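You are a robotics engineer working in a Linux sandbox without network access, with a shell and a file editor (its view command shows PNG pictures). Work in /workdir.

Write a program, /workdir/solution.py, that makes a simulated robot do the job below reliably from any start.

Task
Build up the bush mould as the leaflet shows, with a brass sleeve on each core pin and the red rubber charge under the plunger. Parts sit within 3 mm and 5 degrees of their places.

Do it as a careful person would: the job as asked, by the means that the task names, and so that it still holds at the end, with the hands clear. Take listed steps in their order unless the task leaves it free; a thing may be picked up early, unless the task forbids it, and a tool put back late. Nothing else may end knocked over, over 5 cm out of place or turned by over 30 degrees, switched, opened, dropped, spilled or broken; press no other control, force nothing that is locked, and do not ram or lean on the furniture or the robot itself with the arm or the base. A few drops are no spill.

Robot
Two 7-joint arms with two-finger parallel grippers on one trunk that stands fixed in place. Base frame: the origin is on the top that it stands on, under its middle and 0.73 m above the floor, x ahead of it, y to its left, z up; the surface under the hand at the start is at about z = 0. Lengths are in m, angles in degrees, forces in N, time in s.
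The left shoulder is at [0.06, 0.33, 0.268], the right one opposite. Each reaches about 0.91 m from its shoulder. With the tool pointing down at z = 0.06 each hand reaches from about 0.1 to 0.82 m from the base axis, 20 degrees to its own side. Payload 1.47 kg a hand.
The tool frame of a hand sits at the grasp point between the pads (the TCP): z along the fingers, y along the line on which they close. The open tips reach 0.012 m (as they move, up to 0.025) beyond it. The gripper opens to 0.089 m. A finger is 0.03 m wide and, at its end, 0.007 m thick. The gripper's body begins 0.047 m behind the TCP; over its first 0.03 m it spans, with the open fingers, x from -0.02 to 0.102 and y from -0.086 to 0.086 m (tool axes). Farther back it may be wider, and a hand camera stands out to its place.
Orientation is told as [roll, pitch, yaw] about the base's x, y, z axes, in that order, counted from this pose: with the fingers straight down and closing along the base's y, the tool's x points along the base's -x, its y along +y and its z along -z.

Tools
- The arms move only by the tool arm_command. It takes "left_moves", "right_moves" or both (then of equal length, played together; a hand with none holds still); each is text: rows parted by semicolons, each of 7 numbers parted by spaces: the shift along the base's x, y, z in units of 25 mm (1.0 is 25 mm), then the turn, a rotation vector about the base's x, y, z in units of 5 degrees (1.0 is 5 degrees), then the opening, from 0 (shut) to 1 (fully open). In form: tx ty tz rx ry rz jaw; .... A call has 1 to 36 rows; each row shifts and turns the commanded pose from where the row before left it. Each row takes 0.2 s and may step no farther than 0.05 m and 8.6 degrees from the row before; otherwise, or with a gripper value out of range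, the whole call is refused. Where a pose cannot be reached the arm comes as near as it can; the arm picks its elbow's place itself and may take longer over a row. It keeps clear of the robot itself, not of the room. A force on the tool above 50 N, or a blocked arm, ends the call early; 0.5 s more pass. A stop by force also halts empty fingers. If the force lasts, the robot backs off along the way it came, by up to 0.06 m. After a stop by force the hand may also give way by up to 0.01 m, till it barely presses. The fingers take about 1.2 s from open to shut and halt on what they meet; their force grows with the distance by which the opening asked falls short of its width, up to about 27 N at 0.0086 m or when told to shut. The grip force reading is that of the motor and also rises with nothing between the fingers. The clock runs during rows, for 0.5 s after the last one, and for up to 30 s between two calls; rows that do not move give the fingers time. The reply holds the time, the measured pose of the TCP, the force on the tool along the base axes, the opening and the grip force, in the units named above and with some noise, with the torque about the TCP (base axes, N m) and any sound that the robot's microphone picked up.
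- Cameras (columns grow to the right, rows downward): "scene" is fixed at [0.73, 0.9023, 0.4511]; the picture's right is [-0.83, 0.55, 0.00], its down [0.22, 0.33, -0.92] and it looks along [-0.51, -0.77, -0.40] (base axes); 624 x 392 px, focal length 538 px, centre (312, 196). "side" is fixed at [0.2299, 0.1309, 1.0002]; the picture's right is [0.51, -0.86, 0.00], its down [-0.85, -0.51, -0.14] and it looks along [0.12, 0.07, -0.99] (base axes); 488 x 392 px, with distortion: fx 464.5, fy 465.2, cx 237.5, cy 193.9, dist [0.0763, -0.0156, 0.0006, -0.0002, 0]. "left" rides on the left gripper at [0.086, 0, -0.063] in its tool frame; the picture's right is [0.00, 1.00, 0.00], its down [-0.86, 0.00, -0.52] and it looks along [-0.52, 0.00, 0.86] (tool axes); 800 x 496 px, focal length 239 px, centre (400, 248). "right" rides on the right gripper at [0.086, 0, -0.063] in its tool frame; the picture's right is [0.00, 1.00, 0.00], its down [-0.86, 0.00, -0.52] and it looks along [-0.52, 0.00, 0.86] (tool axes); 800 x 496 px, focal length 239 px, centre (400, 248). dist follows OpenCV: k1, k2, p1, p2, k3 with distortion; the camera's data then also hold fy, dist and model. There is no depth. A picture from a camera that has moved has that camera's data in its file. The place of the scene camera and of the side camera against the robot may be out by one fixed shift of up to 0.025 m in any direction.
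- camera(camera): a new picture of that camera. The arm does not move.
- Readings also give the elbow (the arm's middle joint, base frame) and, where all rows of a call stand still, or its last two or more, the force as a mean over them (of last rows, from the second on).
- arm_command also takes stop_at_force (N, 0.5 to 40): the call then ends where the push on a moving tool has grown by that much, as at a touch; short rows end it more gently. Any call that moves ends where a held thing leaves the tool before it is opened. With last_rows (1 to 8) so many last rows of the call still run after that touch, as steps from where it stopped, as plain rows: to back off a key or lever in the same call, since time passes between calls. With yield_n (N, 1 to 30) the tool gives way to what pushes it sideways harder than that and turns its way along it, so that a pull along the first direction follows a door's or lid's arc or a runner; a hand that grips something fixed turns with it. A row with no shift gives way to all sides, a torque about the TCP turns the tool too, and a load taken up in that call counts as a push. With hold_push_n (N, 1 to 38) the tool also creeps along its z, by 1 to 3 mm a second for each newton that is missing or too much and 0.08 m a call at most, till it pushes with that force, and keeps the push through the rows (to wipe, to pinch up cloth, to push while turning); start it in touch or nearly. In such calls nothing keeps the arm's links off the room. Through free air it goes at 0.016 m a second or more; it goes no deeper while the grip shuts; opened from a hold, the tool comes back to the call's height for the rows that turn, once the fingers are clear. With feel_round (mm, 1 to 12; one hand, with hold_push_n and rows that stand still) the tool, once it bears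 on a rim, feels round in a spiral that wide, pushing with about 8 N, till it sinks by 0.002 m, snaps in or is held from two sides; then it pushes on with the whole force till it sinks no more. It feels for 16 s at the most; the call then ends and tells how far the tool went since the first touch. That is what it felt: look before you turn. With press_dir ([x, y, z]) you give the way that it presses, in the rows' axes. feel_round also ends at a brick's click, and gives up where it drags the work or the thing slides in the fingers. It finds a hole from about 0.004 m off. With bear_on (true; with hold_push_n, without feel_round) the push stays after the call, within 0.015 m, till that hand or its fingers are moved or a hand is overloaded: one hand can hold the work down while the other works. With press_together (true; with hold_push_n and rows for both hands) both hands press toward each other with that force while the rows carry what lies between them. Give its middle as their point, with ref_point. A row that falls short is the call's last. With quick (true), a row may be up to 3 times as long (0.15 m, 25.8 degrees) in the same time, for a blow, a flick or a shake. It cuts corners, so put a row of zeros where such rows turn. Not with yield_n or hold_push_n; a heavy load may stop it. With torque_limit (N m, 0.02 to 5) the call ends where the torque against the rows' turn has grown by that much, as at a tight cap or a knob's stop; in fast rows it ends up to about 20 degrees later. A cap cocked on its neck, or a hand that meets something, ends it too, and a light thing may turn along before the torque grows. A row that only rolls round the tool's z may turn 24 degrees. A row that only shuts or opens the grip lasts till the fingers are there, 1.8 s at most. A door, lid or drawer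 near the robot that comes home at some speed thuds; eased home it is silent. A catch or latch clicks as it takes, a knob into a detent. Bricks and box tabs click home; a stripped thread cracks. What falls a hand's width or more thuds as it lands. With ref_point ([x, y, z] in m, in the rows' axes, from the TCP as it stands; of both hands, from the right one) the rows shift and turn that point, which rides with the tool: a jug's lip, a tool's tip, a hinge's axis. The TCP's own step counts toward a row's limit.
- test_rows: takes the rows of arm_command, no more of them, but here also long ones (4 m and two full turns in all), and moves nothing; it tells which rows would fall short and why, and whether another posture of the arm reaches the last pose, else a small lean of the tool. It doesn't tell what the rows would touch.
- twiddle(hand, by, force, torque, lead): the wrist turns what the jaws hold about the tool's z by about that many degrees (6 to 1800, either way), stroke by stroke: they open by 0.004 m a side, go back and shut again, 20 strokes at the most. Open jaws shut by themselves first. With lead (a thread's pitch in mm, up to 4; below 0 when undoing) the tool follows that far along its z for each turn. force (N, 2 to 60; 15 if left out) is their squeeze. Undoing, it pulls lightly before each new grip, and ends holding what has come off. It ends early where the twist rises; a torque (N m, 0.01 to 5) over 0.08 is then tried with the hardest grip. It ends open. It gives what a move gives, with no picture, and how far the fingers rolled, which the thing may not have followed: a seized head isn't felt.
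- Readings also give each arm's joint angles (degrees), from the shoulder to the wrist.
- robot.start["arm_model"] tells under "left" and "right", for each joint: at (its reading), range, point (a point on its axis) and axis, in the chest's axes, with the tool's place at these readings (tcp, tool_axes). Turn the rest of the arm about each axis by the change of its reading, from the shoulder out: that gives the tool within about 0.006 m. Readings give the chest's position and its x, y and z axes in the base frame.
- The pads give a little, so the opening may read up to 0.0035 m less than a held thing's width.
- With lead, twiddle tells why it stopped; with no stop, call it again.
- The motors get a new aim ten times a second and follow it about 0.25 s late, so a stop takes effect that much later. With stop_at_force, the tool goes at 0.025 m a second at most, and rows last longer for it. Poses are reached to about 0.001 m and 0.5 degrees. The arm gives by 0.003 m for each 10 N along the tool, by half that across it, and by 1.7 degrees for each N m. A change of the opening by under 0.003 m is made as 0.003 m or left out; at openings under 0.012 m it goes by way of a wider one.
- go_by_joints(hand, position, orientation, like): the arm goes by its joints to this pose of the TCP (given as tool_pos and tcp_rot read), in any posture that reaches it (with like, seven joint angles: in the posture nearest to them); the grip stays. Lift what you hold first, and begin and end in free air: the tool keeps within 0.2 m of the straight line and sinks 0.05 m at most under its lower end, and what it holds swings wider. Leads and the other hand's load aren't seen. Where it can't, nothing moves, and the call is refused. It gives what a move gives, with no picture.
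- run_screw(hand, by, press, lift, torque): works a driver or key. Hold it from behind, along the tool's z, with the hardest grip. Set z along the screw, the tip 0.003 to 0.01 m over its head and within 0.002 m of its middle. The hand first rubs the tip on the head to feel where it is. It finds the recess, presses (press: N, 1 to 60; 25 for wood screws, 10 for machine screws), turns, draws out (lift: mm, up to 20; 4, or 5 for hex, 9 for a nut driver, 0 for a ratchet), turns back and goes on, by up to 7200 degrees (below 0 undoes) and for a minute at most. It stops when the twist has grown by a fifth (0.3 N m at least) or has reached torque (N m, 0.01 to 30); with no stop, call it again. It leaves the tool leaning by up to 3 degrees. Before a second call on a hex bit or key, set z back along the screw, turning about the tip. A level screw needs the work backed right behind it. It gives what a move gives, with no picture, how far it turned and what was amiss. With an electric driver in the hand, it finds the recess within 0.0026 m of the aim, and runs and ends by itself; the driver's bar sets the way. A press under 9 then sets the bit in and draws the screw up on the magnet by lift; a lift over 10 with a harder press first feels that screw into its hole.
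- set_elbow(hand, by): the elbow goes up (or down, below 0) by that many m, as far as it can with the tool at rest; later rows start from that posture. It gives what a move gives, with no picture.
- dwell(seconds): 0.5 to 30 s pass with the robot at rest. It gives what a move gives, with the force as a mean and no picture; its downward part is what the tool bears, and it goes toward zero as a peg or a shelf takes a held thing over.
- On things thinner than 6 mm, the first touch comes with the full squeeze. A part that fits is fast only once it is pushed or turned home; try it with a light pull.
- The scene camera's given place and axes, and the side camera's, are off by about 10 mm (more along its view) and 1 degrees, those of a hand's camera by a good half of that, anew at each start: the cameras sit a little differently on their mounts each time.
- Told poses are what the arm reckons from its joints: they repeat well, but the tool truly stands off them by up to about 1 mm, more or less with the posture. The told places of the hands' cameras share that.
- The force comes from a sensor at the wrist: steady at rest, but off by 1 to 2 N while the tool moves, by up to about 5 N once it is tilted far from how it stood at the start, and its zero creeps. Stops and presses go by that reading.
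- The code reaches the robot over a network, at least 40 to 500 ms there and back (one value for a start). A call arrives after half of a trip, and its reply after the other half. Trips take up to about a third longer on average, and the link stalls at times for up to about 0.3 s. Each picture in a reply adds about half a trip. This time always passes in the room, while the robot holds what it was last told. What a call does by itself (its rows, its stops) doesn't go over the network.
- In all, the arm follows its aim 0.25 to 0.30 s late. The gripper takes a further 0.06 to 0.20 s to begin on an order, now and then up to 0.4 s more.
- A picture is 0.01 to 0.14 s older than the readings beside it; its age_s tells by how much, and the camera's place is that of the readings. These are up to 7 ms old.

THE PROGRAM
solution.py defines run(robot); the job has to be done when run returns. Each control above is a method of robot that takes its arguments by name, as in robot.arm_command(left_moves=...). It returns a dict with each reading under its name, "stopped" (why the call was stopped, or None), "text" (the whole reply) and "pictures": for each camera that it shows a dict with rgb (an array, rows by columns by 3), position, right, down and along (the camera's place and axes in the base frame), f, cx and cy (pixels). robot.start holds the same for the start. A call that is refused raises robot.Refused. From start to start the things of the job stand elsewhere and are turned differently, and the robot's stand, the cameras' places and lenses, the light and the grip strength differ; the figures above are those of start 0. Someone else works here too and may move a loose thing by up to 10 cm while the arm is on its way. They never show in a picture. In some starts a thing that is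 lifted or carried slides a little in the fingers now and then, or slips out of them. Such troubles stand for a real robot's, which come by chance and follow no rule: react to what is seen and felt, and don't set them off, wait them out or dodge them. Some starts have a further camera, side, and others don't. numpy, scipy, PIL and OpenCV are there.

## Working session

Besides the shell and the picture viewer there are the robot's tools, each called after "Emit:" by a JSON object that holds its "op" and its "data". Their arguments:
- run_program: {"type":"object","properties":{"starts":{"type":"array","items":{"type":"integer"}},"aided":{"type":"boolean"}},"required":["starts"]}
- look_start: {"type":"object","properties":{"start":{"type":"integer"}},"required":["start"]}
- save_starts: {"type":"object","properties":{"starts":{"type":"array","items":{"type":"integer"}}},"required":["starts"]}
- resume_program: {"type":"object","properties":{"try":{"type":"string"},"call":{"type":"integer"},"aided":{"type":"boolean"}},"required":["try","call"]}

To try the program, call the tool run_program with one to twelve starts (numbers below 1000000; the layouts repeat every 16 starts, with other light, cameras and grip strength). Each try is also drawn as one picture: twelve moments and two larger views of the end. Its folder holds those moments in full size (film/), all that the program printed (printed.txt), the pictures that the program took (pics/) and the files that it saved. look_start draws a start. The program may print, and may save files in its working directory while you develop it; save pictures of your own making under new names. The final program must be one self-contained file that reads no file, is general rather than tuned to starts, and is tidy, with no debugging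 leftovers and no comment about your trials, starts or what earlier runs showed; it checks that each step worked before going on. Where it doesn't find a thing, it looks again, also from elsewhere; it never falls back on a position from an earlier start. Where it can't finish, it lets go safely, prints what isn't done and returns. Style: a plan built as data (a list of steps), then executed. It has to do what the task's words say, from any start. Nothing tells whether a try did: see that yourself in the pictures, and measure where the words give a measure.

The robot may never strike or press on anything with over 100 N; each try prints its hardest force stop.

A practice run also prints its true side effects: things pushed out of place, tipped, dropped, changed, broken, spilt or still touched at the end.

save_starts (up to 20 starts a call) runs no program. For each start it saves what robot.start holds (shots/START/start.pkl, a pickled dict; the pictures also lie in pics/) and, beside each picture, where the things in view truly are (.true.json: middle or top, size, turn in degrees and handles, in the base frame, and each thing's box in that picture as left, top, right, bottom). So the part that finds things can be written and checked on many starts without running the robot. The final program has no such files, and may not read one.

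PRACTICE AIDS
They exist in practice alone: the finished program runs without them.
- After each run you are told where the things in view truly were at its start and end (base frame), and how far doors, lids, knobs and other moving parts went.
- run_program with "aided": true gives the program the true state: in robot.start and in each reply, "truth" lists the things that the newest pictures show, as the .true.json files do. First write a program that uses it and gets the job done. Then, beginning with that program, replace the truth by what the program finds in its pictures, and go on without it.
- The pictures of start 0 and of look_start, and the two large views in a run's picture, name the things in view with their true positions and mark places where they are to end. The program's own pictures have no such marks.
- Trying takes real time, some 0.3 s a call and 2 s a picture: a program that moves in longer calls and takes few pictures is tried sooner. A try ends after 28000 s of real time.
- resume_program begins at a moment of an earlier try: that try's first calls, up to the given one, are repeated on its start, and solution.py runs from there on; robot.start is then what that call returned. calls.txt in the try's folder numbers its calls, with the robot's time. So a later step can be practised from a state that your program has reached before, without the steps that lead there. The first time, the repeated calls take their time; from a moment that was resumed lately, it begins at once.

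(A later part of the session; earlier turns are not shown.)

View /workdir/tmp/a.png

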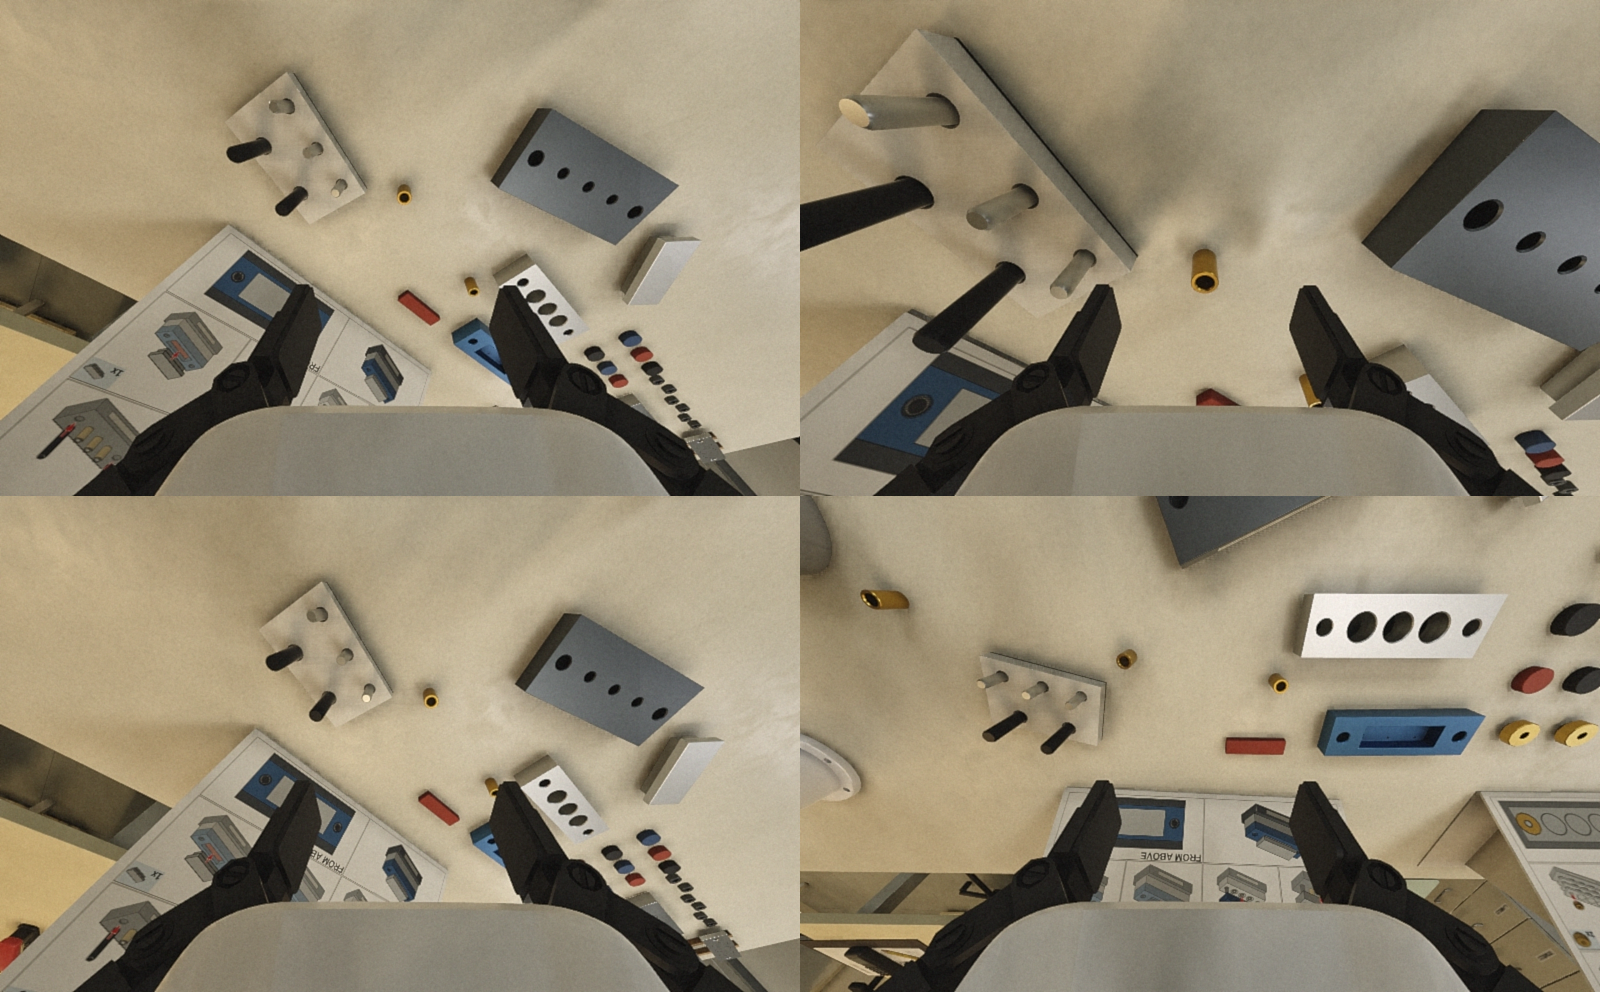

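View /workdir/runs/002_start0/film.png

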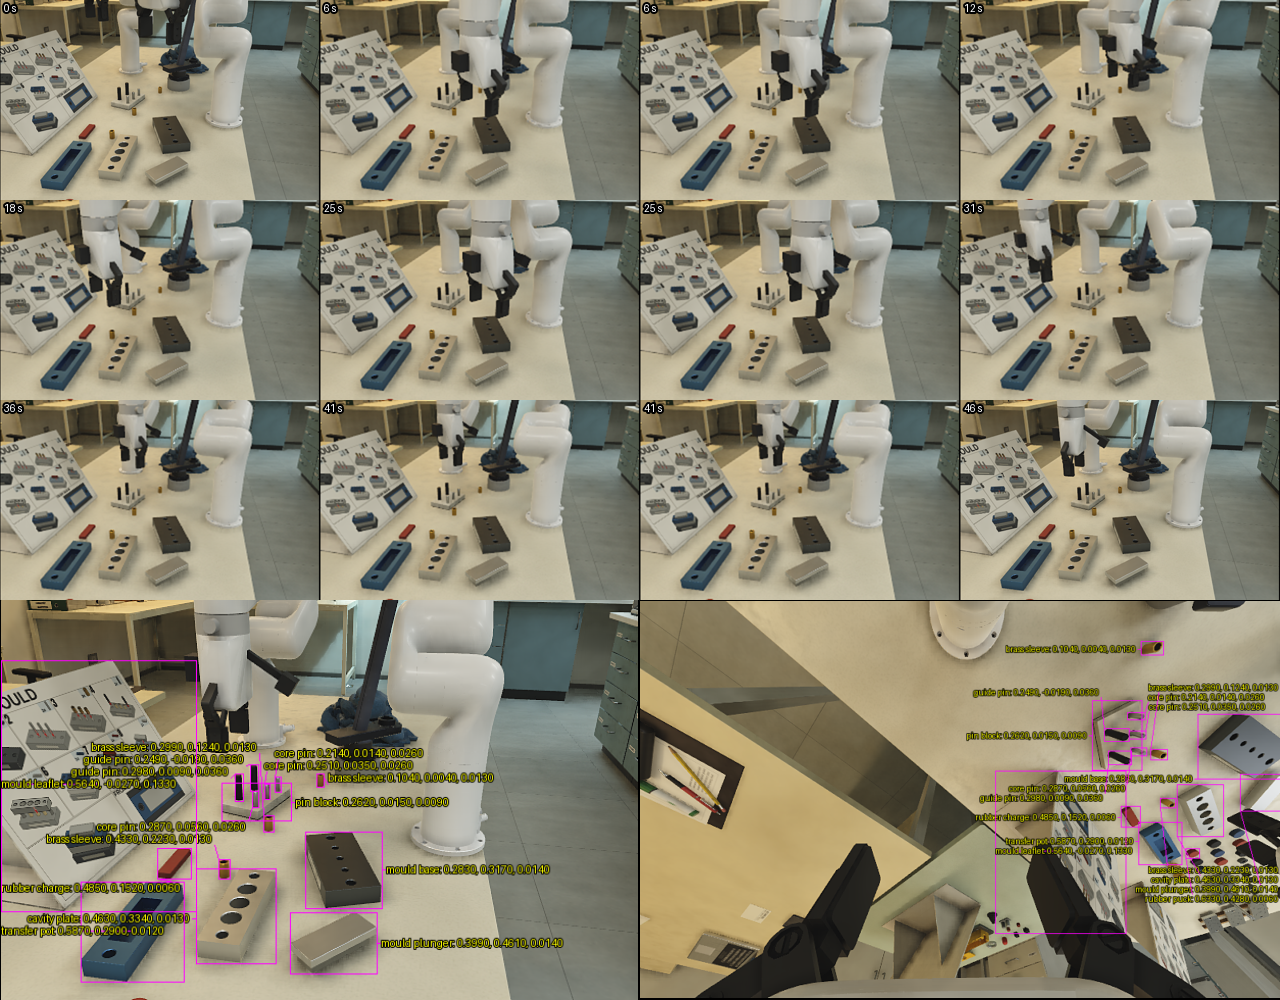

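```bash
cd /workdir; cat > tmp/kin0.py <<'E'
import numpy as np
from scipy.spatial.transform import Rotation as Rot
DOWN=np.diag([-1.,1,-1])
def rz(d): return Rot.from_euler('z',d,degrees=True).as_matrix()
def skew(v): return np.array([[0,-v[2],v[1]],[v[2],0,-v[0]],[-v[1],v[0],0.]])
class Kin:
    def __init__(s,m,chest):
        s.at=np.array(m['at']);s.lim=np.array(m['range']);s.pt=np.array(m['point'])+chest
        s.ax=np.array(m['axis']);s.ax/=np.linalg.norm(s.ax,axis=1)[:,None]
        s.tcp=np.array(m['tcp'])+chest;s.R=Rot.from_matrix(np.array(m['tool_axes']).T).as_matrix()
        s.K=[skew(a) for a in s.ax]
    def fk(s,q):
        a=np.radians(np.atleast_2d(q)-s.at);n=len(a)
        R=np.tile(np.eye(3),(n,1,1));t=np.zeros((n,3));P=[];A=[]
        for i in range(7):
            P.append(R@s.pt[i]+t);A.append(R@s.ax[i])
            E=np.eye(3)+np.sin(a[:,i])[:,None,None]*s.K[i]+(1-np.cos(a[:,i]))[:,None,None]*(s.K[i]@s.K[i])
            R=R@E;t=P[-1]-R@s.pt[i]
        return R@s.tcp+t,R@s.R,np.stack(P,1),np.stack(A,1)
    def ik(s,p,R,q,it=40,w=(1,1,0.02,1,1,1,1)):
        q=np.atleast_2d(q).astype(float).copy();w=np.array(w)
        for _ in range(it):
            pp,RR,P,A=s.fk(q)
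            e=np.c_[p-pp,.3*Rot.from_matrix(R@RR.transpose(0,2,1)).as_rotvec()]
            J=np.concatenate([np.cross(A,pp[:,None]-P),.3*A],2).transpose(0,2,1)*w
            d=(J.transpose(0,2,1)@np.linalg.solve(J@J.transpose(0,2,1)+1e-4*np.eye(6),e[...,None]))[...,0]*w
            d*=np.minimum(1,.4/(np.abs(d).max(1,keepdims=True)+1e-9))
            q=q+np.degrees(d)
        q[:,[0,2,4,6]]=(q[:,[0,2,4,6]]+180)%360-180
        return q,np.linalg.norm(e,axis=1)
E
cat > tmp/t1.py <<'E'
import sys; sys.path.insert(0,'tmp')
from kin0 import *
import pickle
np.set_printoptions(precision=4,suppress=True,linewidth=160)
d=pickle.load(open('shots/0/start.pkl','rb'))
for h in('left','right'):
    k=Kin(d['arm_model'][h],np.array(d['chest position']))
    p,R,P,A=k.fk(np.zeros(7));print(h,p,'\n',R[0],'\n',np.c_[P[0],A[0]])
k=Kin(d['arm_model']['left'],np.array(d['chest position']))
print(k.fk([-124.6, -41.9, 122.7, 111.7, 45.3, 52.3, 154.6])[0],k.fk([-35.9, -68.5, 58.0, 144.1, 52.0, 89.2, 174.3])[0])
for z in(.03,.12,.2):
  for r in(.12,.16,.2,.24,.3,.4,.5,.6,.68,.71,.72):
    p=np.array([.06+r,.33,z]);R=rz(180)@DOWN
    q,e=k.ik(p,R,[[0,0,0,130,0,50,0],[0,0,0,160,179,-20,179]]);print(z,r,q[0].round(),e[0].round(4),q[1].round(),e[1].round(4))
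E
python3 tmp/t1.py
```

```text
left [[-0.0407  0.3301  1.1503]] 
 [[-1.      0.0001 -0.    ]
 [-0.0001 -1.     -0.    ]
 [-0.     -0.      1.    ]] 
 [[ 0.0601  0.33    0.2679  0.      0.     -1.    ]
 [ 0.0601  0.33    0.2679  0.0001  1.      0.    ]
 [ 0.0601  0.33    0.5609 -0.0001  0.0001 -1.    ]
 [ 0.1126  0.33    0.5609 -0.      1.     -0.    ]
 [ 0.0351  0.33    0.9035 -0.      0.     -1.    ]
 [ 0.0351  0.33    0.9035 -0.      1.     -0.    ]
 [-0.0408  0.33    1.0005  0.      0.     -1.    ]]
right [[-0.0408 -0.33    1.1502]] 
 [[-1.      0.0002  0.    ]
 [-0.0002 -1.      0.    ]
 [ 0.      0.      1.    ]] 
 [[ 0.0601 -0.33    0.2679  0.      0.      1.    ]
 [ 0.0601 -0.33    0.2679 -0.      1.      0.    ]
 [ 0.0601 -0.33    0.5609  0.     -0.0001  1.    ]
 [ 0.1126 -0.33    0.5609  0.0001  1.     -0.    ]
 [ 0.0351 -0.33    0.9034 -0.      0.0001  1.    ]
 [ 0.0351 -0.33    0.9034 -0.0001  1.     -0.0001]
 [-0.0408 -0.33    1.0004  0.      0.      1.    ]]
[[0.5875 0.2901 0.0546]] [[0.2981 0.1241 0.1998]]
0.03 0.12 [   0. -112.    0.  203.   -0.   90.    0.] 0.0065 [   0.  -11.    0.  169.  180.  -22. -180.] 0.0
0.03 0.16 [  0. -49.   0. 191.  -0.  38.   0.] 0.0 [   0.   -4.    0.  161.  180.  -22. -180.] 0.0
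0.03 0.2 [  0. -29.   0. 183.  -0.  26.   0.] 0.0 [   0.    3.   -0.  153.  180.  -24. -180.] 0.0
0.03 0.24 [  0. -18.   0. 175.  -0.  23.   0.] 0.0 [   0.    8.   -0.  145.  180.  -26. -180.] 0.0
0.03 0.3 [  0.  -6.   0. 164.  -0.  22.   0.] 0.0 [   0.   17.   -0.  133.  180.  -30. -180.] 0.0
0.03 0.4 [  0.  10.   0. 144.  -0.  27.   0.] 0.0 [   0.   31.   -0.  109.  180.  -40. -180.] 0.0
0.03 0.5 [  0.  24.   0. 122.   0.  35.   0.] 0.0 [   0.   49.   -0.   78. -180.  -53. -180.] 0.0
0.03 0.6 [ 0. 39.  0. 95.  0. 45.  0.] 0.0 [   0.   88.   -0.    6. -180.  -85. -180.] 0.0258
0.03 0.68 [ 0. 56.  0. 66.  0. 58.  0.] 0.0 [   0.   79.    0.   22. -180.  -71. -180.] 0.0921
0.03 0.71 [ 0. 66.  0. 48.  0. 67.  0.] 0.0 [   0.   79.    0.   22. -180.  -69. -180.] 0.1153
0.03 0.72 [ 0. 71.  0. 37.  0. 72.  0.] 0.0 [   0.   79.    0.   22. -180.  -68. -180.] 0.123
0.12 0.12 [  0. -97.   0. 186.  -0.  91.   0.] 0.0 [   0.  -31.    0.  164.  180.  -47. -180.] 0.0
0.12 0.16 [  0. -73.   0. 182.  -0.  71.   0.] 0.0 [   0.  -21.    0.  157.  180.  -44. -180.] 0.0
0.12 0.2 [  0. -55.   0. 176.  -0.  58.   0.] 0.0 [   0.  -13.    0.  150.  180.  -43. -180.] 0.0
0.12 0.24 [  0. -40.   0. 170.  -0.  50.   0.] 0.0 [   0.   -5.    0.  142.  180.  -43. -180.] 0.0
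0.12 0.3 [  0. -24.   0. 160.  -0.  44.   0.] 0.0 [   0.    5.    0.  130.  180.  -45. -180.] 0.0
0.12 0.4 [  0.  -4.   0. 141.  -0.  43.   0.] 0.0 [   0.   22.   -0.  106.  180.  -52. -180.] 0.0
0.12 0.5 [  0.  13.   0. 119.  -0.  48.   0.] 0.0 [   0.   42.   -0.   75. -180.  -63. -180.] 0.0
0.12 0.6 [ 0. 31.  0. 93.  0. 56.  0.] 0.0 [   0.   79.   -0.    8. -180.  -92. -180.] 0.0334
0.12 0.68 [ 0. 49.  0. 62.  0. 69.  0.] 0.0 [   0.   72.    0.   22. -180.  -78. -180.] 0.0985
0.12 0.71 [ 0. 62.  0. 40.  0. 78.  0.] 0.0 [   0.   72.    0.   22. -180.  -75. -180.] 0.1216
0.12 0.72 [ 0. 71.  0. 23.  0. 86.  0.] 0.0021 [   0.   72.    0.   22. -180.  -75. -180.] 0.1293
0.2 0.12 [  0. -87.   0. 171.  -0.  95.   0.] 0.0 [   0.  -40.    0.  156.  180.  -64. -180.] 0.0
0.2 0.16 [  0. -73.   0. 169.  -0.  84.   0.] 0.0 [   0.  -30.    0.  149.  180.  -60. -180.] 0.0
0.2 0.2 [  0. -60.   0. 165.  -0.  75.   0.] 0.0 [   0.  -21.    0.  143.  180.  -58. -180.] 0.0
0.2 0.24 [  0. -48.   0. 160.  -0.  68.   0.] 0.0 [   0.  -13.    0.  135.  180.  -58. -180.] 0.0
0.2 0.3 [  0. -33.   0. 151.  -0.  61.   0.] 0.0 [   0.   -2.    0.  124.  180.  -58. -180.] 0.0
0.2 0.4 [  0. -11.   0. 134.  -0.  57.   0.] 0.0 [   0.   17.    0.  100. -180.  -63. -180.] 0.0
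0.2 0.5 [  0.   7.   0. 113.  -0.  60.   0.] 0.0 [   0.   39.   -0.   66. -180.  -75. -180.] 0.0
0.2 0.6 [ 0. 27.  0. 86.  0. 67.  0.] 0.0 [   0.   70.   -0.   13. -180.  -96. -180.] 0.0509
0.2 0.68 [ 0. 48.  0. 51.  0. 81.  0.] 0.0 [   0.   65.    0.   22. -180.  -83. -180.] 0.1116
0.2 0.71 [ 0. 57.  0. 36.  0. 86.  0.] 0.0096 [   0.   66.    0.   22. -180.  -81. -180.] 0.1344
0.2 0.72 [ 0. 56.  0. 38.  0. 85.  0.] 0.0193 [   0.   66.    0.   22. -180.  -80. -180.] 0.142
```

```bash
cd /workdir; cat tmp/kin0.py > solution.py; cat >> solution.py <<'E'
import pickle,time
np.set_printoptions(precision=4,suppress=True,linewidth=160)
def pose(r,h): return np.array(r[h+'_tool_pos']), Rot.from_euler('xyz',r[h+'_tcp_rot'],degrees=True).as_matrix()@DOWN
def run(robot):
    st={'r':robot.start}; shots=[]
    K={h:Kin(robot.start['arm_model'][h],np.array(robot.start['chest position'])) for h in('left','right')}
    def show(tag,r,h):
        st['r']=r
        print(tag,r['time_s'],r[h+'_tool_pos'],r[h+'_tcp_rot'],r['stopped'],r[h+'_joint angles'],r[h+'_ft_force'],r[h+'_gripper_width'],r[h+'_grasp_force'])
    def jgo(h,p,R,seed=None):
        p=np.array(p);sh=K[h].pt[0];az=np.degrees(np.arctan2(p[1]-sh[1],p[0]-sh[0]));sg=K[h].ax[0][2]
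        q,e=K[h].ik(p,R,seed or [sg*az,0,0,130,0,50,0])
        o=Rot.from_matrix(R@DOWN).as_euler('xyz',degrees=True)
        print('like',q[0].round(1),e)
        try: r=robot.go_by_joints(hand=h,position=[float(v) for v in p],orientation=[float(v) for v in o],like=[float(v) for v in q[0]])
        except robot.Refused as ex: print('REFUSED',ex);return False
        show(f'jgo {p}',r,h);return True
    def rows(h,d,jaw=1,n=1,**kw):
        row=' '.join(f'{v:.4f}' for v in [*(np.array(d[:3])/n/.025),*(np.array(d[3:])/n/5 if len(d)>3 else [0,0,0]),jaw])
        r=robot.arm_command(**{h+'_moves':';'.join([row]*n)},**kw);show(f'rows {d} {jaw} {kw}',r,h);return r
    def snap(h,tag):
        r=robot.camera(camera=h);shots.append((tag,h,r['pictures'][h],{k:v for k,v in st['r'].items() if k not in('pictures','truth')}))
    rows('right',[0,0,.04]);
    jgo('right',[.25,-.35,.38],rz(180)@DOWN);print(st['r']['text'][:60],'...',st['r']['text'][-300:])
    jgo('left',[.40,.33,.3],rz(180)@DOWN)
    for i in range(3): rows('left',[0,0,0])
    for i in range(3): rows('left',[.0003,0,0])
    for i in range(3): rows('left',[0,.001,0])
    for i in range(3): rows('left',[0,0,0,0,0,.3])
    show('dwell',robot.dwell(seconds=2),'left')
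    # views around base
    for yaw in(156,66,-114,-160):
        jgo('left',[.283,.317,.12],rz(yaw)@DOWN);snap('left',f'base{yaw}')
        rows('left',[0,0,-.055],n=3);snap('left',f'base{yaw}lo');rows('left',[0,0,.055],n=3)
    for nm,p,z,yaws in(('plate',[.463,.334],.06,(-135,135)),('pot',[.587,.29],.06,(-134,136,46)),('plunger',[.399,.461],.05,(-176,94)),('block',[.262,.015],.105,(120,30))):
        for yaw in yaws:
            if jgo('left',[*p,.16],rz(yaw)@DOWN):
                rows('left',[0,0,z-.16],n=3);snap('left',f'{nm}{yaw}');rows('left',[0,0,.16-z],n=3)
    # finger geometry
    jgo('left',[.22,.13,.2],rz(90)@DOWN)
    jgo('left',[.19,.15,.10],rz(90)@DOWN)
    for jaw in(1,.6,.3,.12,0):
        rows('left',[0,0,0],jaw,n=1);snap('left',f'jaw{jaw}')
        rows('left',[0,0,-.06],jaw,n=2)
        r=rows('left',[0,0,-.035],jaw,n=10,stop_at_force=3)
        show('dwell',robot.dwell(seconds=.5),'left')
        if jaw in(1,0): snap('scene',f'jaw{jaw}')
        rows('left',[0,0,.10-r['left_tool_pos'][2]],jaw,n=3)
    jgo('left',[.25,.2,.25],rz(90)@DOWN)
    jgo('left',[.187,.306,.15],rz(0)@DOWN,[0,-10,0,160,170,-40,0])
    jgo('left',[.187,.306,.15],rz(90)@DOWN,[0,-10,0,160,170,-40,-90])
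    jgo('left',[.187,.306,.15],rz(90)@DOWN,[20,-10,25,160,150,-40,-90])
    rows('left',[0,0,-.11],n=4);snap('scene','near')
    rows('left',[0,0,.11],n=4)
    jgo('left',[.4,.3,.25],rz(90)@DOWN)
    jgo('left',[.564,-.027,.1],rz(90)@DOWN) if False else None
    pickle.dump(shots,open('shots.pkl','wb'))
E
```

```text
(no output)
```

Emit:
{"op": "run_program", "data": {"starts": [0]}}

```text
start 0: the program ran to its end; ended at 140 s after 114 calls; force stops 1, the hardest at 56 N; side effects: none; picture: runs/003_start0/film.png
truly, at the start (base frame, m): mould base middle [0.283, 0.317, 0.014], turned 66.0 degrees; core pin middle [0.287, 0.056, 0.026], turned 120.0 degrees; core pin middle [0.251, 0.035, 0.026], turned 120.0 degrees; core pin middle [0.214, 0.014, 0.026], turned 120.0 degrees; guide pin middle [0.298, 0.009, 0.036], turned 120.0 degrees; guide pin middle [0.249, -0.019, 0.036], turned 120.0 degrees; brass sleeve middle [0.433, 0.223, 0.013], turned 47.0 degrees; brass sleeve middle [0.104, 0.004, 0.013], turned -117.0 degrees; brass sleeve middle [0.299, 0.124, 0.013], turned -163.0 degrees; cavity plate middle [0.463, 0.334, 0.013], turned -135.0 degrees; transfer pot middle [0.587, 0.29, 0.012], turned -134.0 degrees; rubber charge middle [0.485, 0.152, 0.006], turned -135.0 degrees; mould plunger middle [0.399, 0.461, 0.014], turned -176.0 degrees; mould leaflet middle [0.564, -0.027, 0.133], turned -138.0 degrees; pin block middle [0.262, 0.015, 0.009], turned -150.0 degrees; rubber puck middle [0.548, 0.513, 0.006], turned 135.0 degrees
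truly, at the end (base frame, m): mould base middle [0.283, 0.317, 0.014], turned 66.0 degrees; core pin middle [0.287, 0.056, 0.026], turned 120.0 degrees; core pin middle [0.251, 0.035, 0.026], turned 120.0 degrees; core pin middle [0.214, 0.014, 0.026], turned 120.0 degrees; guide pin middle [0.298, 0.009, 0.036], turned 120.0 degrees; guide pin middle [0.249, -0.019, 0.036], turned 120.0 degrees; brass sleeve middle [0.433, 0.223, 0.013], turned 47.0 degrees; brass sleeve middle [0.104, 0.004, 0.013], turned -117.0 degrees; brass sleeve middle [0.299, 0.124, 0.013], turned -163.0 degrees; cavity plate middle [0.423, 0.28, 0.013], turned -136.0 degrees; transfer pot middle [0.587, 0.29, 0.012], turned -134.0 degrees; rubber charge middle [0.485, 0.152, 0.006], turned -135.0 degrees; mould plunger middle [0.399, 0.461, 0.014], turned -176.0 degrees; rubber puck middle [0.59, 0.47, 0.006], turned 135.0 degrees; rubber puck middle [0.548, 0.513, 0.006], turned 135.0 degrees; rubber puck middle [0.633, 0.428, 0.006], turned 135.0 degrees
[-0.3, -0.1, 0.3] 0.0109 0.1
rows [0, 0, 0.07440000000000001] 0.12 {} 119.9 [0.19, 0.1504, 0.0996] [0.0, 0.2, 89.8] None [53.1, -43.0, 1.1, 175.0, 1.2, 47.8, -37.0] [-0.3, -0.2, 0.1] 0.0109 0.0
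rows [0, 0, 0] 0 {} 121.1 [0.1899, 0.1504, 0.0994] [0.1, 0.1, 89.8] None [53.2, -42.8, 1.1, 175.0, 1.2, 47.8, -37.0] [-0.2, -0.1, 0.0] 0.0 21.5
rows [0, 0, -0.06] 0 {} 122.3 [0.1899, 0.1498, 0.0401] [0.2, 0.1, 89.8] None [53.3, -26.0, 1.3, 178.3, 1.6, 27.8, -37.2] [-0.3, -0.3, 0.3] 0.0 21.5
rows [0, 0, -0.035] 0 {'stop_at_force': 3} 124.2 [0.1902, 0.1497, 0.0246] [0.1, 0.1, 89.8] stopped in row 6 (left hand): the force on the tool changed by as much as was asked; the commanded pose now lies on the row's line, as far along as the tool got [53.3, -20.3, 1.3, 178.6, 1.7, 21.7, -37.3] [-0.1, -0.1, 0.5] 0.0 22.0
dwell 125.2 [0.1902, 0.1498, 0.0246] [0.1, 0.2, 89.8] None [53.3, -20.4, 1.3, 178.7, 1.7, 21.6, -37.3] [0.0, -0.3, 0.3] 0.0 21.3
rows [0, 0, 0.07540000000000001] 0 {} 126.7 [0.1895, 0.151, 0.1] [0.0, 0.2, 89.8] None [53.0, -43.3, 1.3, 175.1, 1.4, 48.0, -37.1] [-0.3, -0.1, -0.2] 0.0 22.3
like [ 34.4 -51.6  -0.  153.4  -0.   78.2 -55.6] [0.]
jgo [0.25 0.2  0.25] 128.1 [0.2501, 0.2003, 0.2499] [0.0, 0.2, 89.9] None [34.4, -51.7, -0.3, 153.5, 0.0, 78.1, -55.8] [-0.2, -0.1, 0.0] 0.0 21.4
like [  10.7  -32.8    0.   160.1 -180.   -52.7   10.7] [0.]
REFUSED it found no way there; nothing moved
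like [ 10.8 -32.8  -0.1 160.1 180.  -52.7 100.8] [0.]
jgo [0.187 0.306 0.15 ] 133.0 [0.1871, 0.3067, 0.15] [-0.2, -0.1, 90.0] None [21.5, -33.3, -6.6, 160.2, 175.3, -52.8, 108.9] [0.0, 0.0, 0.0] 0.0 21.3
like [ -31.3  -38.8   24.8  161.3 -161.6  -56.2   68. ] [0.]
REFUSED it found no way there; nothing moved
rows [0, 0, -0.11] 1 {} 134.3 [0.1955, 0.2995, 0.1033] [-0.4, -0.7, 92.2] stopped in row 4 (left hand): the arm was blocked (hand on the robot's body); the commanded pose is now the measured one [25.4, -24.0, -7.7, 162.6, 174.0, -41.2, 115.0] [11.8, -24.3, -13.1] 0.0609 0.2
rows [0, 0, 0.11] 1 {} 135.6 [0.2035, 0.2984, 0.1315] [-2.2, -1.5, 94.0] stopped in row 3 (left hand): the force on the tool passed its limit at 56 N (the readings are from after the stop); the commanded pose is now the measured one [23.6, -27.9, -4.3, 159.9, 174.1, -46.7, 117.7] [-0.6, -0.6, 0.5] 0.083 1.4
like [  5.1 -26.   -0.  138.2  -0.   67.8 -84.9] [0.]
jgo [0.4  0.3  0.25] 140.4 [0.4002, 0.3001, 0.2499] [0.1, 0.0, 90.1] None [6.9, -25.9, -1.6, 138.0, -0.8, 67.9, -84.1] [-0.3, -0.4, -0.1] 0.0768 0.0
```

```bash
cd /workdir; cat $(ls -d runs/* | tail -1)/printed.txt | cut -c1-220 | grep -v "^rows \[0, 0, 0.1" | head -150
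```

```text
rows [0, 0, 0.04] 1 {} 0.8 [0.3866, 0.0637, 0.3839] [0.0, 0.0, 0.0] None [44.9, 8.2, 6.1, 81.4, -0.9, 90.4, -129.0] [0.0, 0.0, -0.4] 0.0887 0.1
like [ -6.  -53.8  -0.  132.5  -0.  101.4  -6. ] [0.]
jgo [ 0.25 -0.35  0.38] 4.0 [0.25, -0.3503, 0.3795] [0.1, 0.2, -179.9] None [-5.9, -54.0, 0.0, 132.6, -0.1, 101.2, -6.0] [-0.1, 0.2, 0.1] 0.0887 0.0
time_s: 4.0
left_tool_pos: [0.4165, 0.4473, 0.3494]
left_tcp ... ight_ft_torque: [-0.03, -0.02, 0.0]
right_gripper_width: 0.0887
right_grasp_force: 0.0
right_joint angles: [-5.9, -54.0, 0.0, 132.6, -0.1, 101.2, -6.0]
right_elbow: [-0.1451, -0.3089, 0.4829]
chest position: [0.0001, 0.0, 0.2679]
chest axes: [[1.0, -0.0001, 0.0], [0.0001, 1.0, 0.0], [0.0, 0.0, 1.0]]
like [  0.  -27.2   0.  130.9  -0.   76.3   0. ] [0.]
jgo [0.4  0.33 0.3 ] 7.8 [0.4001, 0.3301, 0.3] [0.1, 0.0, 179.9] None [-0.7, -27.1, 0.5, 130.9, 0.3, 76.3, -0.4] [-0.1, 0.2, 0.0] 0.0887 0.1
rows [0, 0, 0] 1 {} 8.6 [0.4003, 0.3301, 0.3002] [0.1, 0.0, -180.0] None [-0.8, -27.1, 0.5, 130.8, 0.4, 76.3, -0.3] [-0.2, 0.3, -0.1] 0.0887 0.0
rows [0, 0, 0] 1 {} 9.4 [0.4003, 0.3301, 0.3002] [0.1, 0.0, -180.0] None [-0.8, -27.1, 0.5, 130.8, 0.4, 76.3, -0.3] [-0.1, 0.3, -0.2] 0.0887 0.1
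rows [0, 0, 0] 1 {} 10.3 [0.4002, 0.3301, 0.3002] [0.1, 0.0, -180.0] None [-0.8, -27.1, 0.5, 130.8, 0.4, 76.3, -0.3] [0.2, 0.2, 0.0] 0.0887 0.1
rows [0.0003, 0, 0] 1 {} 11.1 [0.4003, 0.3301, 0.3002] [0.1, 0.0, -180.0] None [-0.8, -27.1, 0.5, 130.8, 0.4, 76.3, -0.3] [-0.1, 0.3, -0.1] 0.0887 0.0
rows [0.0003, 0, 0] 1 {} 11.9 [0.4002, 0.3301, 0.3002] [0.1, 0.0, -180.0] None [-0.8, -27.1, 0.5, 130.8, 0.4, 76.3, -0.3] [0.0, 0.1, 0.0] 0.0887 0.1
rows [0.0003, 0, 0] 1 {} 12.7 [0.401, 0.3296, 0.3] [0.1, 0.0, -180.0] None [-0.7, -27.0, 0.6, 130.7, 0.4, 76.3, -0.3] [0.0, 0.0, -0.2] 0.0887 0.1
rows [0, 0.001, 0] 1 {} 13.5 [0.4007, 0.331, 0.3001] [0.1, 0.0, -180.0] None [-0.8, -27.0, 0.5, 130.7, 0.3, 76.3, -0.4] [0.0, 0.0, -0.2] 0.0887 0.1
rows [0, 0.001, 0] 1 {} 14.3 [0.4016, 0.3319, 0.3] [0.1, 0.0, -180.0] None [-0.9, -26.9, 0.4, 130.7, 0.3, 76.2, -0.5] [-0.3, 0.1, -0.1] 0.0887 0.0
rows [0, 0.001, 0] 1 {} 15.2 [0.4006, 0.3336, 0.2999] [0.1, 0.0, -180.0] None [-0.9, -27.1, 0.2, 130.8, 0.2, 76.2, -0.7] [0.1, -0.3, 0.2] 0.0887 0.1
rows [0, 0, 0, 0, 0, 0.3] 1 {} 16.0 [0.4007, 0.3335, 0.2999] [0.1, 0.0, -180.0] None [-0.9, -27.0, 0.2, 130.8, 0.2, 76.2, -0.7] [0.2, -0.2, 0.0] 0.0887 0.1
rows [0, 0, 0, 0, 0, 0.3] 1 {} 16.8 [0.4006, 0.3335, 0.2998] [0.1, 0.0, -179.5] None [-1.0, -27.0, 0.3, 130.8, 0.2, 76.2, -0.3] [0.1, -0.3, -0.3] 0.0887 0.1
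rows [0, 0, 0, 0, 0, 0.3] 1 {} 17.6 [0.4006, 0.3335, 0.2998] [0.1, 0.0, -178.9] None [-1.1, -27.0, 0.4, 130.8, 0.3, 76.2, 0.2] [-0.1, -0.1, 0.1] 0.0887 0.1
dwell 20.2 [0.4006, 0.3335, 0.2998] [0.1, 0.0, -179.0] None [-1.1, -27.0, 0.4, 130.8, 0.3, 76.2, 0.2] [-0.1, -0.1, -0.2] 0.0887 0.1
like [  3.4 -45.8  -0.  172.6  -0.   53.2 -20.6] [0.]
jgo [0.283 0.317 0.12 ] 21.9 [0.2824, 0.3167, 0.1196] [0.0, 0.2, 156.0] None [3.7, -46.2, -0.4, 172.9, -0.3, 53.1, -20.5] [-0.4, 0.3, 0.2] 0.0887 0.2
rows [0, 0, -0.055] 1 {} 23.2 [0.2824, 0.317, 0.065] [0.1, 0.0, 156.0] None [3.7, -33.8, -0.6, 177.2, -0.4, 36.6, -20.5] [0.0, 0.1, 0.0] 0.0887 0.1
rows [0, 0, 0.055] 1 {} 24.6 [0.283, 0.3173, 0.1197] [0.0, 0.1, 156.0] None [3.7, -45.9, -0.5, 172.7, -0.4, 53.0, -20.4] [-0.2, 0.0, -0.1] 0.0887 0.2
like [   3.4  -45.8   -0.   172.6   -0.    53.2 -110.6] [0.]
jgo [0.283 0.317 0.12 ] 27.2 [0.2827, 0.317, 0.1196] [0.1, 0.1, 66.0] None [4.4, -45.7, -1.4, 172.6, -1.1, 53.2, -109.8] [-0.1, 0.1, -0.1] 0.0887 0.1
rows [0, 0, -0.055] 1 {} 28.6 [0.2831, 0.3173, 0.0655] [0.1, 0.2, 66.0] None [4.7, -33.5, -2.1, 176.9, -1.7, 36.8, -109.7] [-0.1, -0.2, -0.1] 0.0887 0.1
rows [0, 0, 0.055] 1 {} 30.0 [0.2824, 0.3167, 0.1204] [0.0, 0.1, 66.0] None [5.0, -46.0, -2.1, 172.6, -1.8, 53.4, -109.4] [0.2, -0.3, -0.1] 0.0887 0.1
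like [  3.3 -45.7   0.  172.6   0.   53.2  69.3] [0.]
jgo [0.283 0.317 0.12 ] 34.3 [0.283, 0.3168, 0.1195] [0.1, 0.1, -114.0] None [1.8, -45.8, 1.9, 172.7, 1.6, 53.0, 68.2] [-0.5, 0.0, -0.2] 0.0887 0.1
rows [0, 0, -0.055] 1 {} 35.6 [0.2834, 0.3174, 0.0648] [0.0, 0.0, -114.1] None [1.7, -33.5, 2.3, 177.1, 2.2, 36.3, 67.8] [-0.5, -0.2, 0.4] 0.0887 0.0
rows [0, 0, 0.055] 1 {} 37.0 [0.2822, 0.3166, 0.1202] [0.2, 0.1, -114.0] None [2.6, -46.3, 1.0, 172.8, 0.9, 53.3, 68.8] [0.1, -0.2, -0.1] 0.0887 0.0
like [  3.3 -45.7   0.  172.6  -0.   53.2  23.4] [0.]
jgo [0.283 0.317 0.12 ] 38.7 [0.2824, 0.3168, 0.1197] [-0.1, 0.0, -159.9] None [3.1, -45.8, 0.4, 172.6, 0.2, 53.3, 23.3] [-0.2, -0.1, -0.2] 0.0887 0.1
rows [0, 0, -0.055] 1 {} 40.1 [0.2832, 0.3172, 0.0648] [-0.1, -0.2, -159.8] None [3.0, -33.3, 0.5, 177.0, 0.4, 36.5, 23.3] [-0.3, 0.0, 0.5] 0.0887 0.1
rows [0, 0, 0.055] 1 {} 41.5 [0.2826, 0.3171, 0.1206] [-0.1, 0.0, -159.8] None [2.9, -46.0, 0.6, 172.6, 0.4, 53.4, 23.3] [0.1, 0.3, -0.1] 0.0887 0.0
like [ -0.6  -7.5   0.  137.1  -0.   50.4  44.4] [0.]
jgo [0.463 0.334 0.16 ] 43.9 [0.4621, 0.3342, 0.1602] [0.1, 0.0, -135.0] None [-1.5, -7.7, 0.9, 137.3, 0.2, 50.4, 44.2] [0.0, 0.0, -0.3] 0.0887 0.1
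rows [0, 0, -0.1] 1 {} 45.8 [0.4628, 0.3347, 0.0597] [0.1, -0.1, -135.0] None [-1.6, 5.2, 0.8, 142.6, 0.1, 32.2, 44.2] [0.0, 0.1, 0.1] 0.0887 0.0
like [ -0.6  -7.5  -0.  137.1  -0.   50.4 -45.6] [0.]
jgo [0.463 0.334 0.16 ] 49.8 [0.4631, 0.3341, 0.1597] [0.1, -0.2, 134.9] None [4.3, -7.4, -4.7, 136.9, -0.9, 50.6, -44.9] [-0.2, 0.1, -0.3] 0.0887 0.0
rows [0, 0, -0.1] 1 {} 51.0 [0.4636, 0.3343, 0.0602] [0.2, -0.3, 135.0] None [4.2, 5.4, -4.7, 142.2, 0.7, 32.7, -46.0] [-0.3, -0.1, -0.2] 0.0887 0.0
like [  4.3  15.   -0.  109.6   0.   55.4  50.3] [0.]
jgo [0.587 0.29  0.16 ] 55.1 [0.5873, 0.2901, 0.16] [0.0, 0.0, -134.1] None [5.0, 15.1, -0.7, 109.5, 0.2, 55.5, 50.1] [-0.1, -0.1, -0.2] 0.0887 0.1
rows [0, 0, -0.1] 1 {} 56.3 [0.5878, 0.2904, 0.0606] [0.0, 0.0, -134.2] None [5.0, 24.4, -0.8, 114.3, 0.5, 41.3, 49.7] [0.1, 0.1, 0.1] 0.0887 0.0
like [  4.3  15.    0.  109.6  -0.   55.4 -39.6] [0.]
jgo [0.587 0.29  0.16 ] 60.4 [0.5869, 0.2899, 0.1601] [-0.1, -0.2, 136.1] None [1.8, 15.1, 2.8, 109.5, -1.1, 55.5, -38.7] [-0.2, 0.2, 0.0] 0.0887 0.0
rows [0, 0, -0.1] 1 {} 61.6 [0.5873, 0.2909, 0.0606] [-0.1, -0.1, 136.1] None [3.8, 24.4, 0.6, 114.3, -0.6, 41.4, -39.2] [0.1, -0.1, 0.4] 0.0887 0.0
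like [   4.3   15.     0.   109.6   -0.    55.4 -129.6] [0.]
jgo [0.587 0.29  0.16 ] 65.6 [0.5871, 0.2906, 0.1603] [0.1, -0.2, 45.9] None [2.6, 15.0, 1.9, 109.6, -0.8, 55.4, -129.2] [-0.1, 0.0, 0.2] 0.0887 0.0
rows [0, 0, -0.1] 1 {} 66.8 [0.5871, 0.2901, 0.0601] [0.0, -0.2, 46.0] None [2.3, 24.3, 2.2, 114.5, -1.6, 41.1, -128.5] [-0.1, -0.1, -0.1] 0.0887 0.0
like [-21.1 -15.2  -0.  144.7  -0.   50.6 -17.1] [0.]
jgo [0.399 0.461 0.16 ] 71.2 [0.3983, 0.4608, 0.1597] [-0.1, 0.1, -175.7] None [-20.2, -15.4, -0.9, 144.9, -0.4, 50.4, -16.5] [0.0, -0.1, -0.2] 0.0887 0.0
rows [0, 0, -0.11] 1 {} 72.4 [0.399, 0.4618, 0.0501] [0.0, -0.1, -175.9] None [-19.8, 0.6, -1.5, 150.7, -0.1, 28.7, -17.1] [0.0, -0.1, -0.1] 0.0887 0.0
like [ -21.1  -15.3   -0.   144.7   -0.    50.6 -107.1] [0.]
jgo [0.399 0.461 0.16 ] 76.4 [0.3992, 0.461, 0.16] [0.0, 0.0, 93.8] None [-21.0, -15.2, -0.2, 144.6, 0.0, 50.5, -107.3] [-0.1, -0.1, -0.1] 0.0887 0.0
rows [0, 0, -0.11] 1 {} 77.6 [0.3992, 0.4618, 0.0499] [0.0, 0.1, 93.9] None [-20.3, 0.7, -0.9, 150.7, 0.2, 28.7, -107.5] [-0.1, -0.1, 0.0] 0.0887 0.0
like [ 57.4 -13.1   0.  142.6  -0.   50.4  -2.6] [0.]
jgo [0.262 0.015 0.16 ] 81.9 [0.2619, 0.0149, 0.1604] [0.0, 0.1, 119.7] None [58.0, -13.2, -0.6, 142.7, -0.2, 50.4, -2.7] [-0.1, 0.1, 0.1] 0.0887 0.1
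rows [0, 0, -0.05500000000000001] 1 {} 83.1 [0.262, 0.0153, 0.1053] [0.1, 0.1, 119.8] None [57.5, -6.6, -0.2, 146.7, 0.1, 39.9, -3.1] [-0.1, -0.2, 0.0] 0.0887 0.0
rows [0, 0, 0.05500000000000001] 1 {} 84.5 [0.2619, 0.0157, 0.1601] [0.1, 0.2, 119.8] None [57.0, -13.4, 0.2, 143.0, 0.2, 50.2, -3.1] [-0.3, -0.2, -0.2] 0.0887 0.0
like [ 57.4 -13.1  -0.  142.7  -0.   50.4 -92.6] [0.]
jgo [0.262 0.015 0.16 ] 87.1 [0.2618, 0.0151, 0.1602] [0.1, 0.1, 29.8] None [59.7, -13.1, -2.4, 142.6, -0.6, 50.6, -92.3] [-0.1, 0.0, -0.2] 0.0887 0.0
rows [0, 0, -0.05500000000000001] 1 {} 88.3 [0.2619, 0.0152, 0.1046] [0.2, 0.1, 29.9] None [59.4, -6.3, -2.1, 146.5, -0.3, 40.1, -92.6] [0.0, 0.1, -0.4] 0.0887 0.0
rows [0, 0, 0.05500000000000001] 1 {} 89.7 [0.2618, 0.0157, 0.1607] [0.0, 0.0, 30.0] None [59.0, -13.3, -1.7, 142.7, -0.4, 50.6, -92.4] [-0.1, 0.0, -0.1] 0.0887 0.1
like [ 51.4 -43.6  -0.  157.8  -0.   65.8 -38.6] [0.]
jgo [0.22 0.13 0.2 ] 91.6 [0.2194, 0.1307, 0.1999] [0.1, 0.0, 90.0] None [50.8, -43.8, 0.4, 157.9, 0.4, 65.9, -39.0] [0.1, -0.5, 0.0] 0.0887 0.1
like [ 54.2 -42.7  -0.  174.8  -0.   47.9 -35.8] [0.]
jgo [0.19 0.15 0.1 ] 92.7 [0.1905, 0.1503, 0.0998] [0.2, -0.1, 89.7] None [53.8, -42.4, 0.3, 174.6, 0.3, 47.9, -36.5] [0.0, -0.2, 0.0] 0.0887 0.0
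rows [0, 0, 0] 1 {} 93.6 [0.1905, 0.1503, 0.0999] [0.2, 0.0, 89.8] None [53.8, -42.5, 0.2, 174.7, 0.3, 47.9, -36.5] [0.1, -0.3, 0.1] 0.0887 0.0
rows [0, 0, -0.06] 1 {} 94.8 [0.1897, 0.1508, 0.0401] [0.3, -0.1, 89.8] None [53.8, -26.1, 0.2, 178.3, 0.6, 28.1, -36.7] [-0.2, -0.3, 0.3] 0.0887 0.1
rows [0, 0, -0.035] 1 {'stop_at_force': 3} 97.3 [0.19, 0.1505, 0.0127] [0.2, 0.0, 89.7] stopped in row 10 (left hand): the force on the tool changed by as much as was asked; the commanded pose now lies on the row's line,
dwell 98.4 [0.19, 0.1505, 0.0127] [0.2, 0.0, 89.7] None [53.9, -15.6, 0.3, 178.6, 0.8, 17.2, -36.8] [-0.3, -0.4, 0.6] 0.0887 0.1
rows [0, 0, 0.0873] 1 {} 99.8 [0.19, 0.1509, 0.1001] [0.1, 0.1, 89.8] None [53.6, -42.9, 0.5, 174.9, 0.6, 48.0, -36.7] [-0.2, -0.2, -0.3] 0.0887 0.0
rows [0, 0, 0] 0.6 {} 101.2 [0.1901, 0.1508, 0.1] [0.2, 0.0, 89.8] None [53.6, -42.7, 0.5, 174.8, 0.6, 48.0, -36.7] [-0.2, -0.2, -0.3] 0.0527 0.0
rows [0, 0, -0.06] 0.6 {} 102.5 [0.1903, 0.1502, 0.0398] [0.2, 0.0, 89.8] None [53.6, -25.9, 0.5, 178.3, 0.9, 27.7, -36.9] [0.0, -0.5, 0.0] 0.0527 0.0
rows [0, 0, -0.035] 0.6 {'stop_at_force': 3} 104.5 [0.19, 0.1498, 0.023] [0.2, 0.0, 89.8] stopped in row 7 (left hand): the force on the tool changed by as much as was asked; the commanded pose now lies on the row's line
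dwell 105.6 [0.19, 0.1498, 0.023] [0.2, 0.0, 89.7] None [53.7, -19.6, 0.6, 178.6, 1.0, 21.1, -36.9] [-0.1, -0.2, 0.6] 0.0527 0.1
rows [0, 0, 0.07700000000000001] 0.6 {} 106.8 [0.1901, 0.1508, 0.0995] [0.1, 0.1, 89.8] None [53.4, -42.8, 0.7, 174.9, 0.8, 47.8, -36.8] [-0.4, -0.1, -0.4] 0.0527 0.1
rows [0, 0, 0] 0.3 {} 108.0 [0.1902, 0.1506, 0.0995] [0.1, 0.1, 89.8] None [53.4, -42.6, 0.7, 174.9, 0.8, 47.8, -36.8] [0.0, -0.2, -0.1] 0.0269 0.0
rows [0, 0, -0.06] 0.3 {} 109.2 [0.1893, 0.1504, 0.0395] [0.3, -0.1, 89.8] None [53.6, -25.9, 0.9, 178.4, 1.2, 27.7, -36.9] [-0.1, -0.2, -0.4] 0.0269 0.1
rows [0, 0, -0.035] 0.3 {'stop_at_force': 3} 111.0 [0.1905, 0.1498, 0.0256] [0.1, 0.1, 89.8] stopped in row 6 (left hand): the force on the tool changed by as much as was asked; the commanded pose now lies on the row's l
dwell 112.1 [0.1905, 0.1499, 0.0256] [0.1, 0.1, 89.7] None [53.5, -20.6, 0.8, 178.6, 1.2, 22.0, -37.1] [-0.1, -0.7, 0.5] 0.0269 0.0
rows [0, 0, 0.07440000000000001] 0.3 {} 113.3 [0.1899, 0.1506, 0.0999] [0.0, 0.1, 89.8] None [53.3, -43.0, 0.9, 175.0, 1.0, 48.0, -36.9] [-0.3, -0.3, -0.4] 0.0269 0.0
rows [0, 0, 0] 0.12 {} 114.6 [0.1901, 0.1506, 0.0998] [0.1, 0.1, 89.8] None [53.3, -42.9, 0.9, 174.9, 1.0, 47.9, -36.9] [-0.2, -0.2, -0.3] 0.0109 0.0
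rows [0, 0, -0.06] 0.12 {} 115.8 [0.1898, 0.1511, 0.0401] [0.2, 0.0, 89.8] None [53.3, -26.3, 1.0, 178.4, 1.3, 28.0, -37.2] [-0.1, -0.2, 0.1] 0.0109 0.1
rows [0, 0, -0.035] 0.12 {'stop_at_force': 3} 117.5 [0.1901, 0.1506, 0.0256] [0.1, 0.1, 89.8] stopped in row 6 (left hand): the force on the tool changed by as much as was asked; the commanded pose now lies on the row's 
dwell 118.7 [0.1901, 0.1506, 0.0256] [0.1, 0.1, 89.8] None [53.4, -20.8, 1.0, 178.7, 1.4, 22.1, -37.3] [-0.3, -0.1, 0.3] 0.0109 0.1
rows [0, 0, 0.07440000000000001] 0.12 {} 119.9 [0.19, 0.1504, 0.0996] [0.0, 0.2, 89.8] None [53.1, -43.0, 1.1, 175.0, 1.2, 47.8, -37.0] [-0.3, -0.2, 0.1] 0.0109 0.0
rows [0, 0, 0] 0 {} 121.1 [0.1899, 0.1504, 0.0994] [0.1, 0.1, 89.8] None [53.2, -42.8, 1.1, 175.0, 1.2, 47.8, -37.0] [-0.2, -0.1, 0.0] 0.0 21.5
rows [0, 0, -0.06] 0 {} 122.3 [0.1899, 0.1498, 0.0401] [0.2, 0.1, 89.8] None [53.3, -26.0, 1.3, 178.3, 1.6, 27.8, -37.2] [-0.3, -0.3, 0.3] 0.0 21.5
rows [0, 0, -0.035] 0 {'stop_at_force': 3} 124.2 [0.1902, 0.1497, 0.0246] [0.1, 0.1, 89.8] stopped in row 6 (left hand): the force on the tool changed by as much as was asked; the commanded pose now lies on the row's lin
dwell 125.2 [0.1902, 0.1498, 0.0246] [0.1, 0.2, 89.8] None [53.3, -20.4, 1.3, 178.7, 1.7, 21.6, -37.3] [0.0, -0.3, 0.3] 0.0 21.3
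rows [0, 0, 0.07540000000000001] 0 {} 126.7 [0.1895, 0.151, 0.1] [0.0, 0.2, 89.8] None [53.0, -43.3, 1.3, 175.1, 1.4, 48.0, -37.1] [-0.3, -0.1, -0.2] 0.0 22.3
like [ 34.4 -51.6  -0.  153.4  -0.   78.2 -55.6] [0.]
jgo [0.25 0.2  0.25] 128.1 [0.2501, 0.2003, 0.2499] [0.0, 0.2, 89.9] None [34.4, -51.7, -0.3, 153.5, 0.0, 78.1, -55.8] [-0.2, -0.1, 0.0] 0.0 21.4
like [  10.7  -32.8    0.   160.1 -180.   -52.7   10.7] [0.]
REFUSED it found no way there; nothing moved
like [ 10.8 -32.8  -0.1 160.1 180.  -52.7 100.8] [0.]
jgo [0.187 0.306 0.15 ] 133.0 [0.1871, 0.3067, 0.15] [-0.2, -0.1, 90.0] None [21.5, -33.3, -6.6, 160.2, 175.3, -52.8, 108.9] [0.0, 0.0, 0.0] 0.0 21.3
like [ -31.3  -38.8   24.8  161.3 -161.6  -56.2   68. ] [0.]
REFUSED it found no way there; nothing moved
rows [0, 0, -0.11] 1 {} 134.3 [0.1955, 0.2995, 0.1033] [-0.4, -0.7, 92.2] stopped in row 4 (left hand): the arm was blocked (hand on the robot's body); the commanded pose is now the measured one [25.4, -24.0, -7.7, 162.6
like [  5.1 -26.   -0.  138.2  -0.   67.8 -84.9] [0.]
jgo [0.4  0.3  0.25] 140.4 [0.4002, 0.3001, 0.2499] [0.1, 0.0, 90.1] None [6.9, -25.9, -1.6, 138.0, -0.8, 67.9, -84.1] [-0.3, -0.4, -0.1] 0.0768 0.0
```

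```bash
cd /workdir; python3 -c "
from PIL import Image
import pickle
S=pickle.load(open('runs/003_start0/shots.pkl','rb'))
print([(i,s[0]) for i,s in enumerate(S)])
W=Image.new('RGB',(1600,496*3))
for k,i in enumerate([3,8,10,14,15,20]):
    W.paste(Image.fromarray(S[i][2]['rgb']),(800*(k%2),496*(k//2)))
W.save('tmp/a.png')
"
```

```text
[(0, 'base156'), (1, 'base156lo'), (2, 'base66'), (3, 'base66lo'), (4, 'base-114'), (5, 'base-114lo'), (6, 'base-160'), (7, 'base-160lo'), (8, 'plate-135'), (9, 'plate135'), (10, 'pot-134'), (11, 'pot136'), (12, 'pot46'), (13, 'plunger-176'), (14, 'plunger94'), (15, 'block120'), (16, 'block30'), (17, 'jaw1'), (18, 'jaw1'), (19, 'jaw0.6'), (20, 'jaw0.3'), (21, 'jaw0.12'), (22, 'jaw0'), (23, 'jaw0'), (24, 'near')]
```

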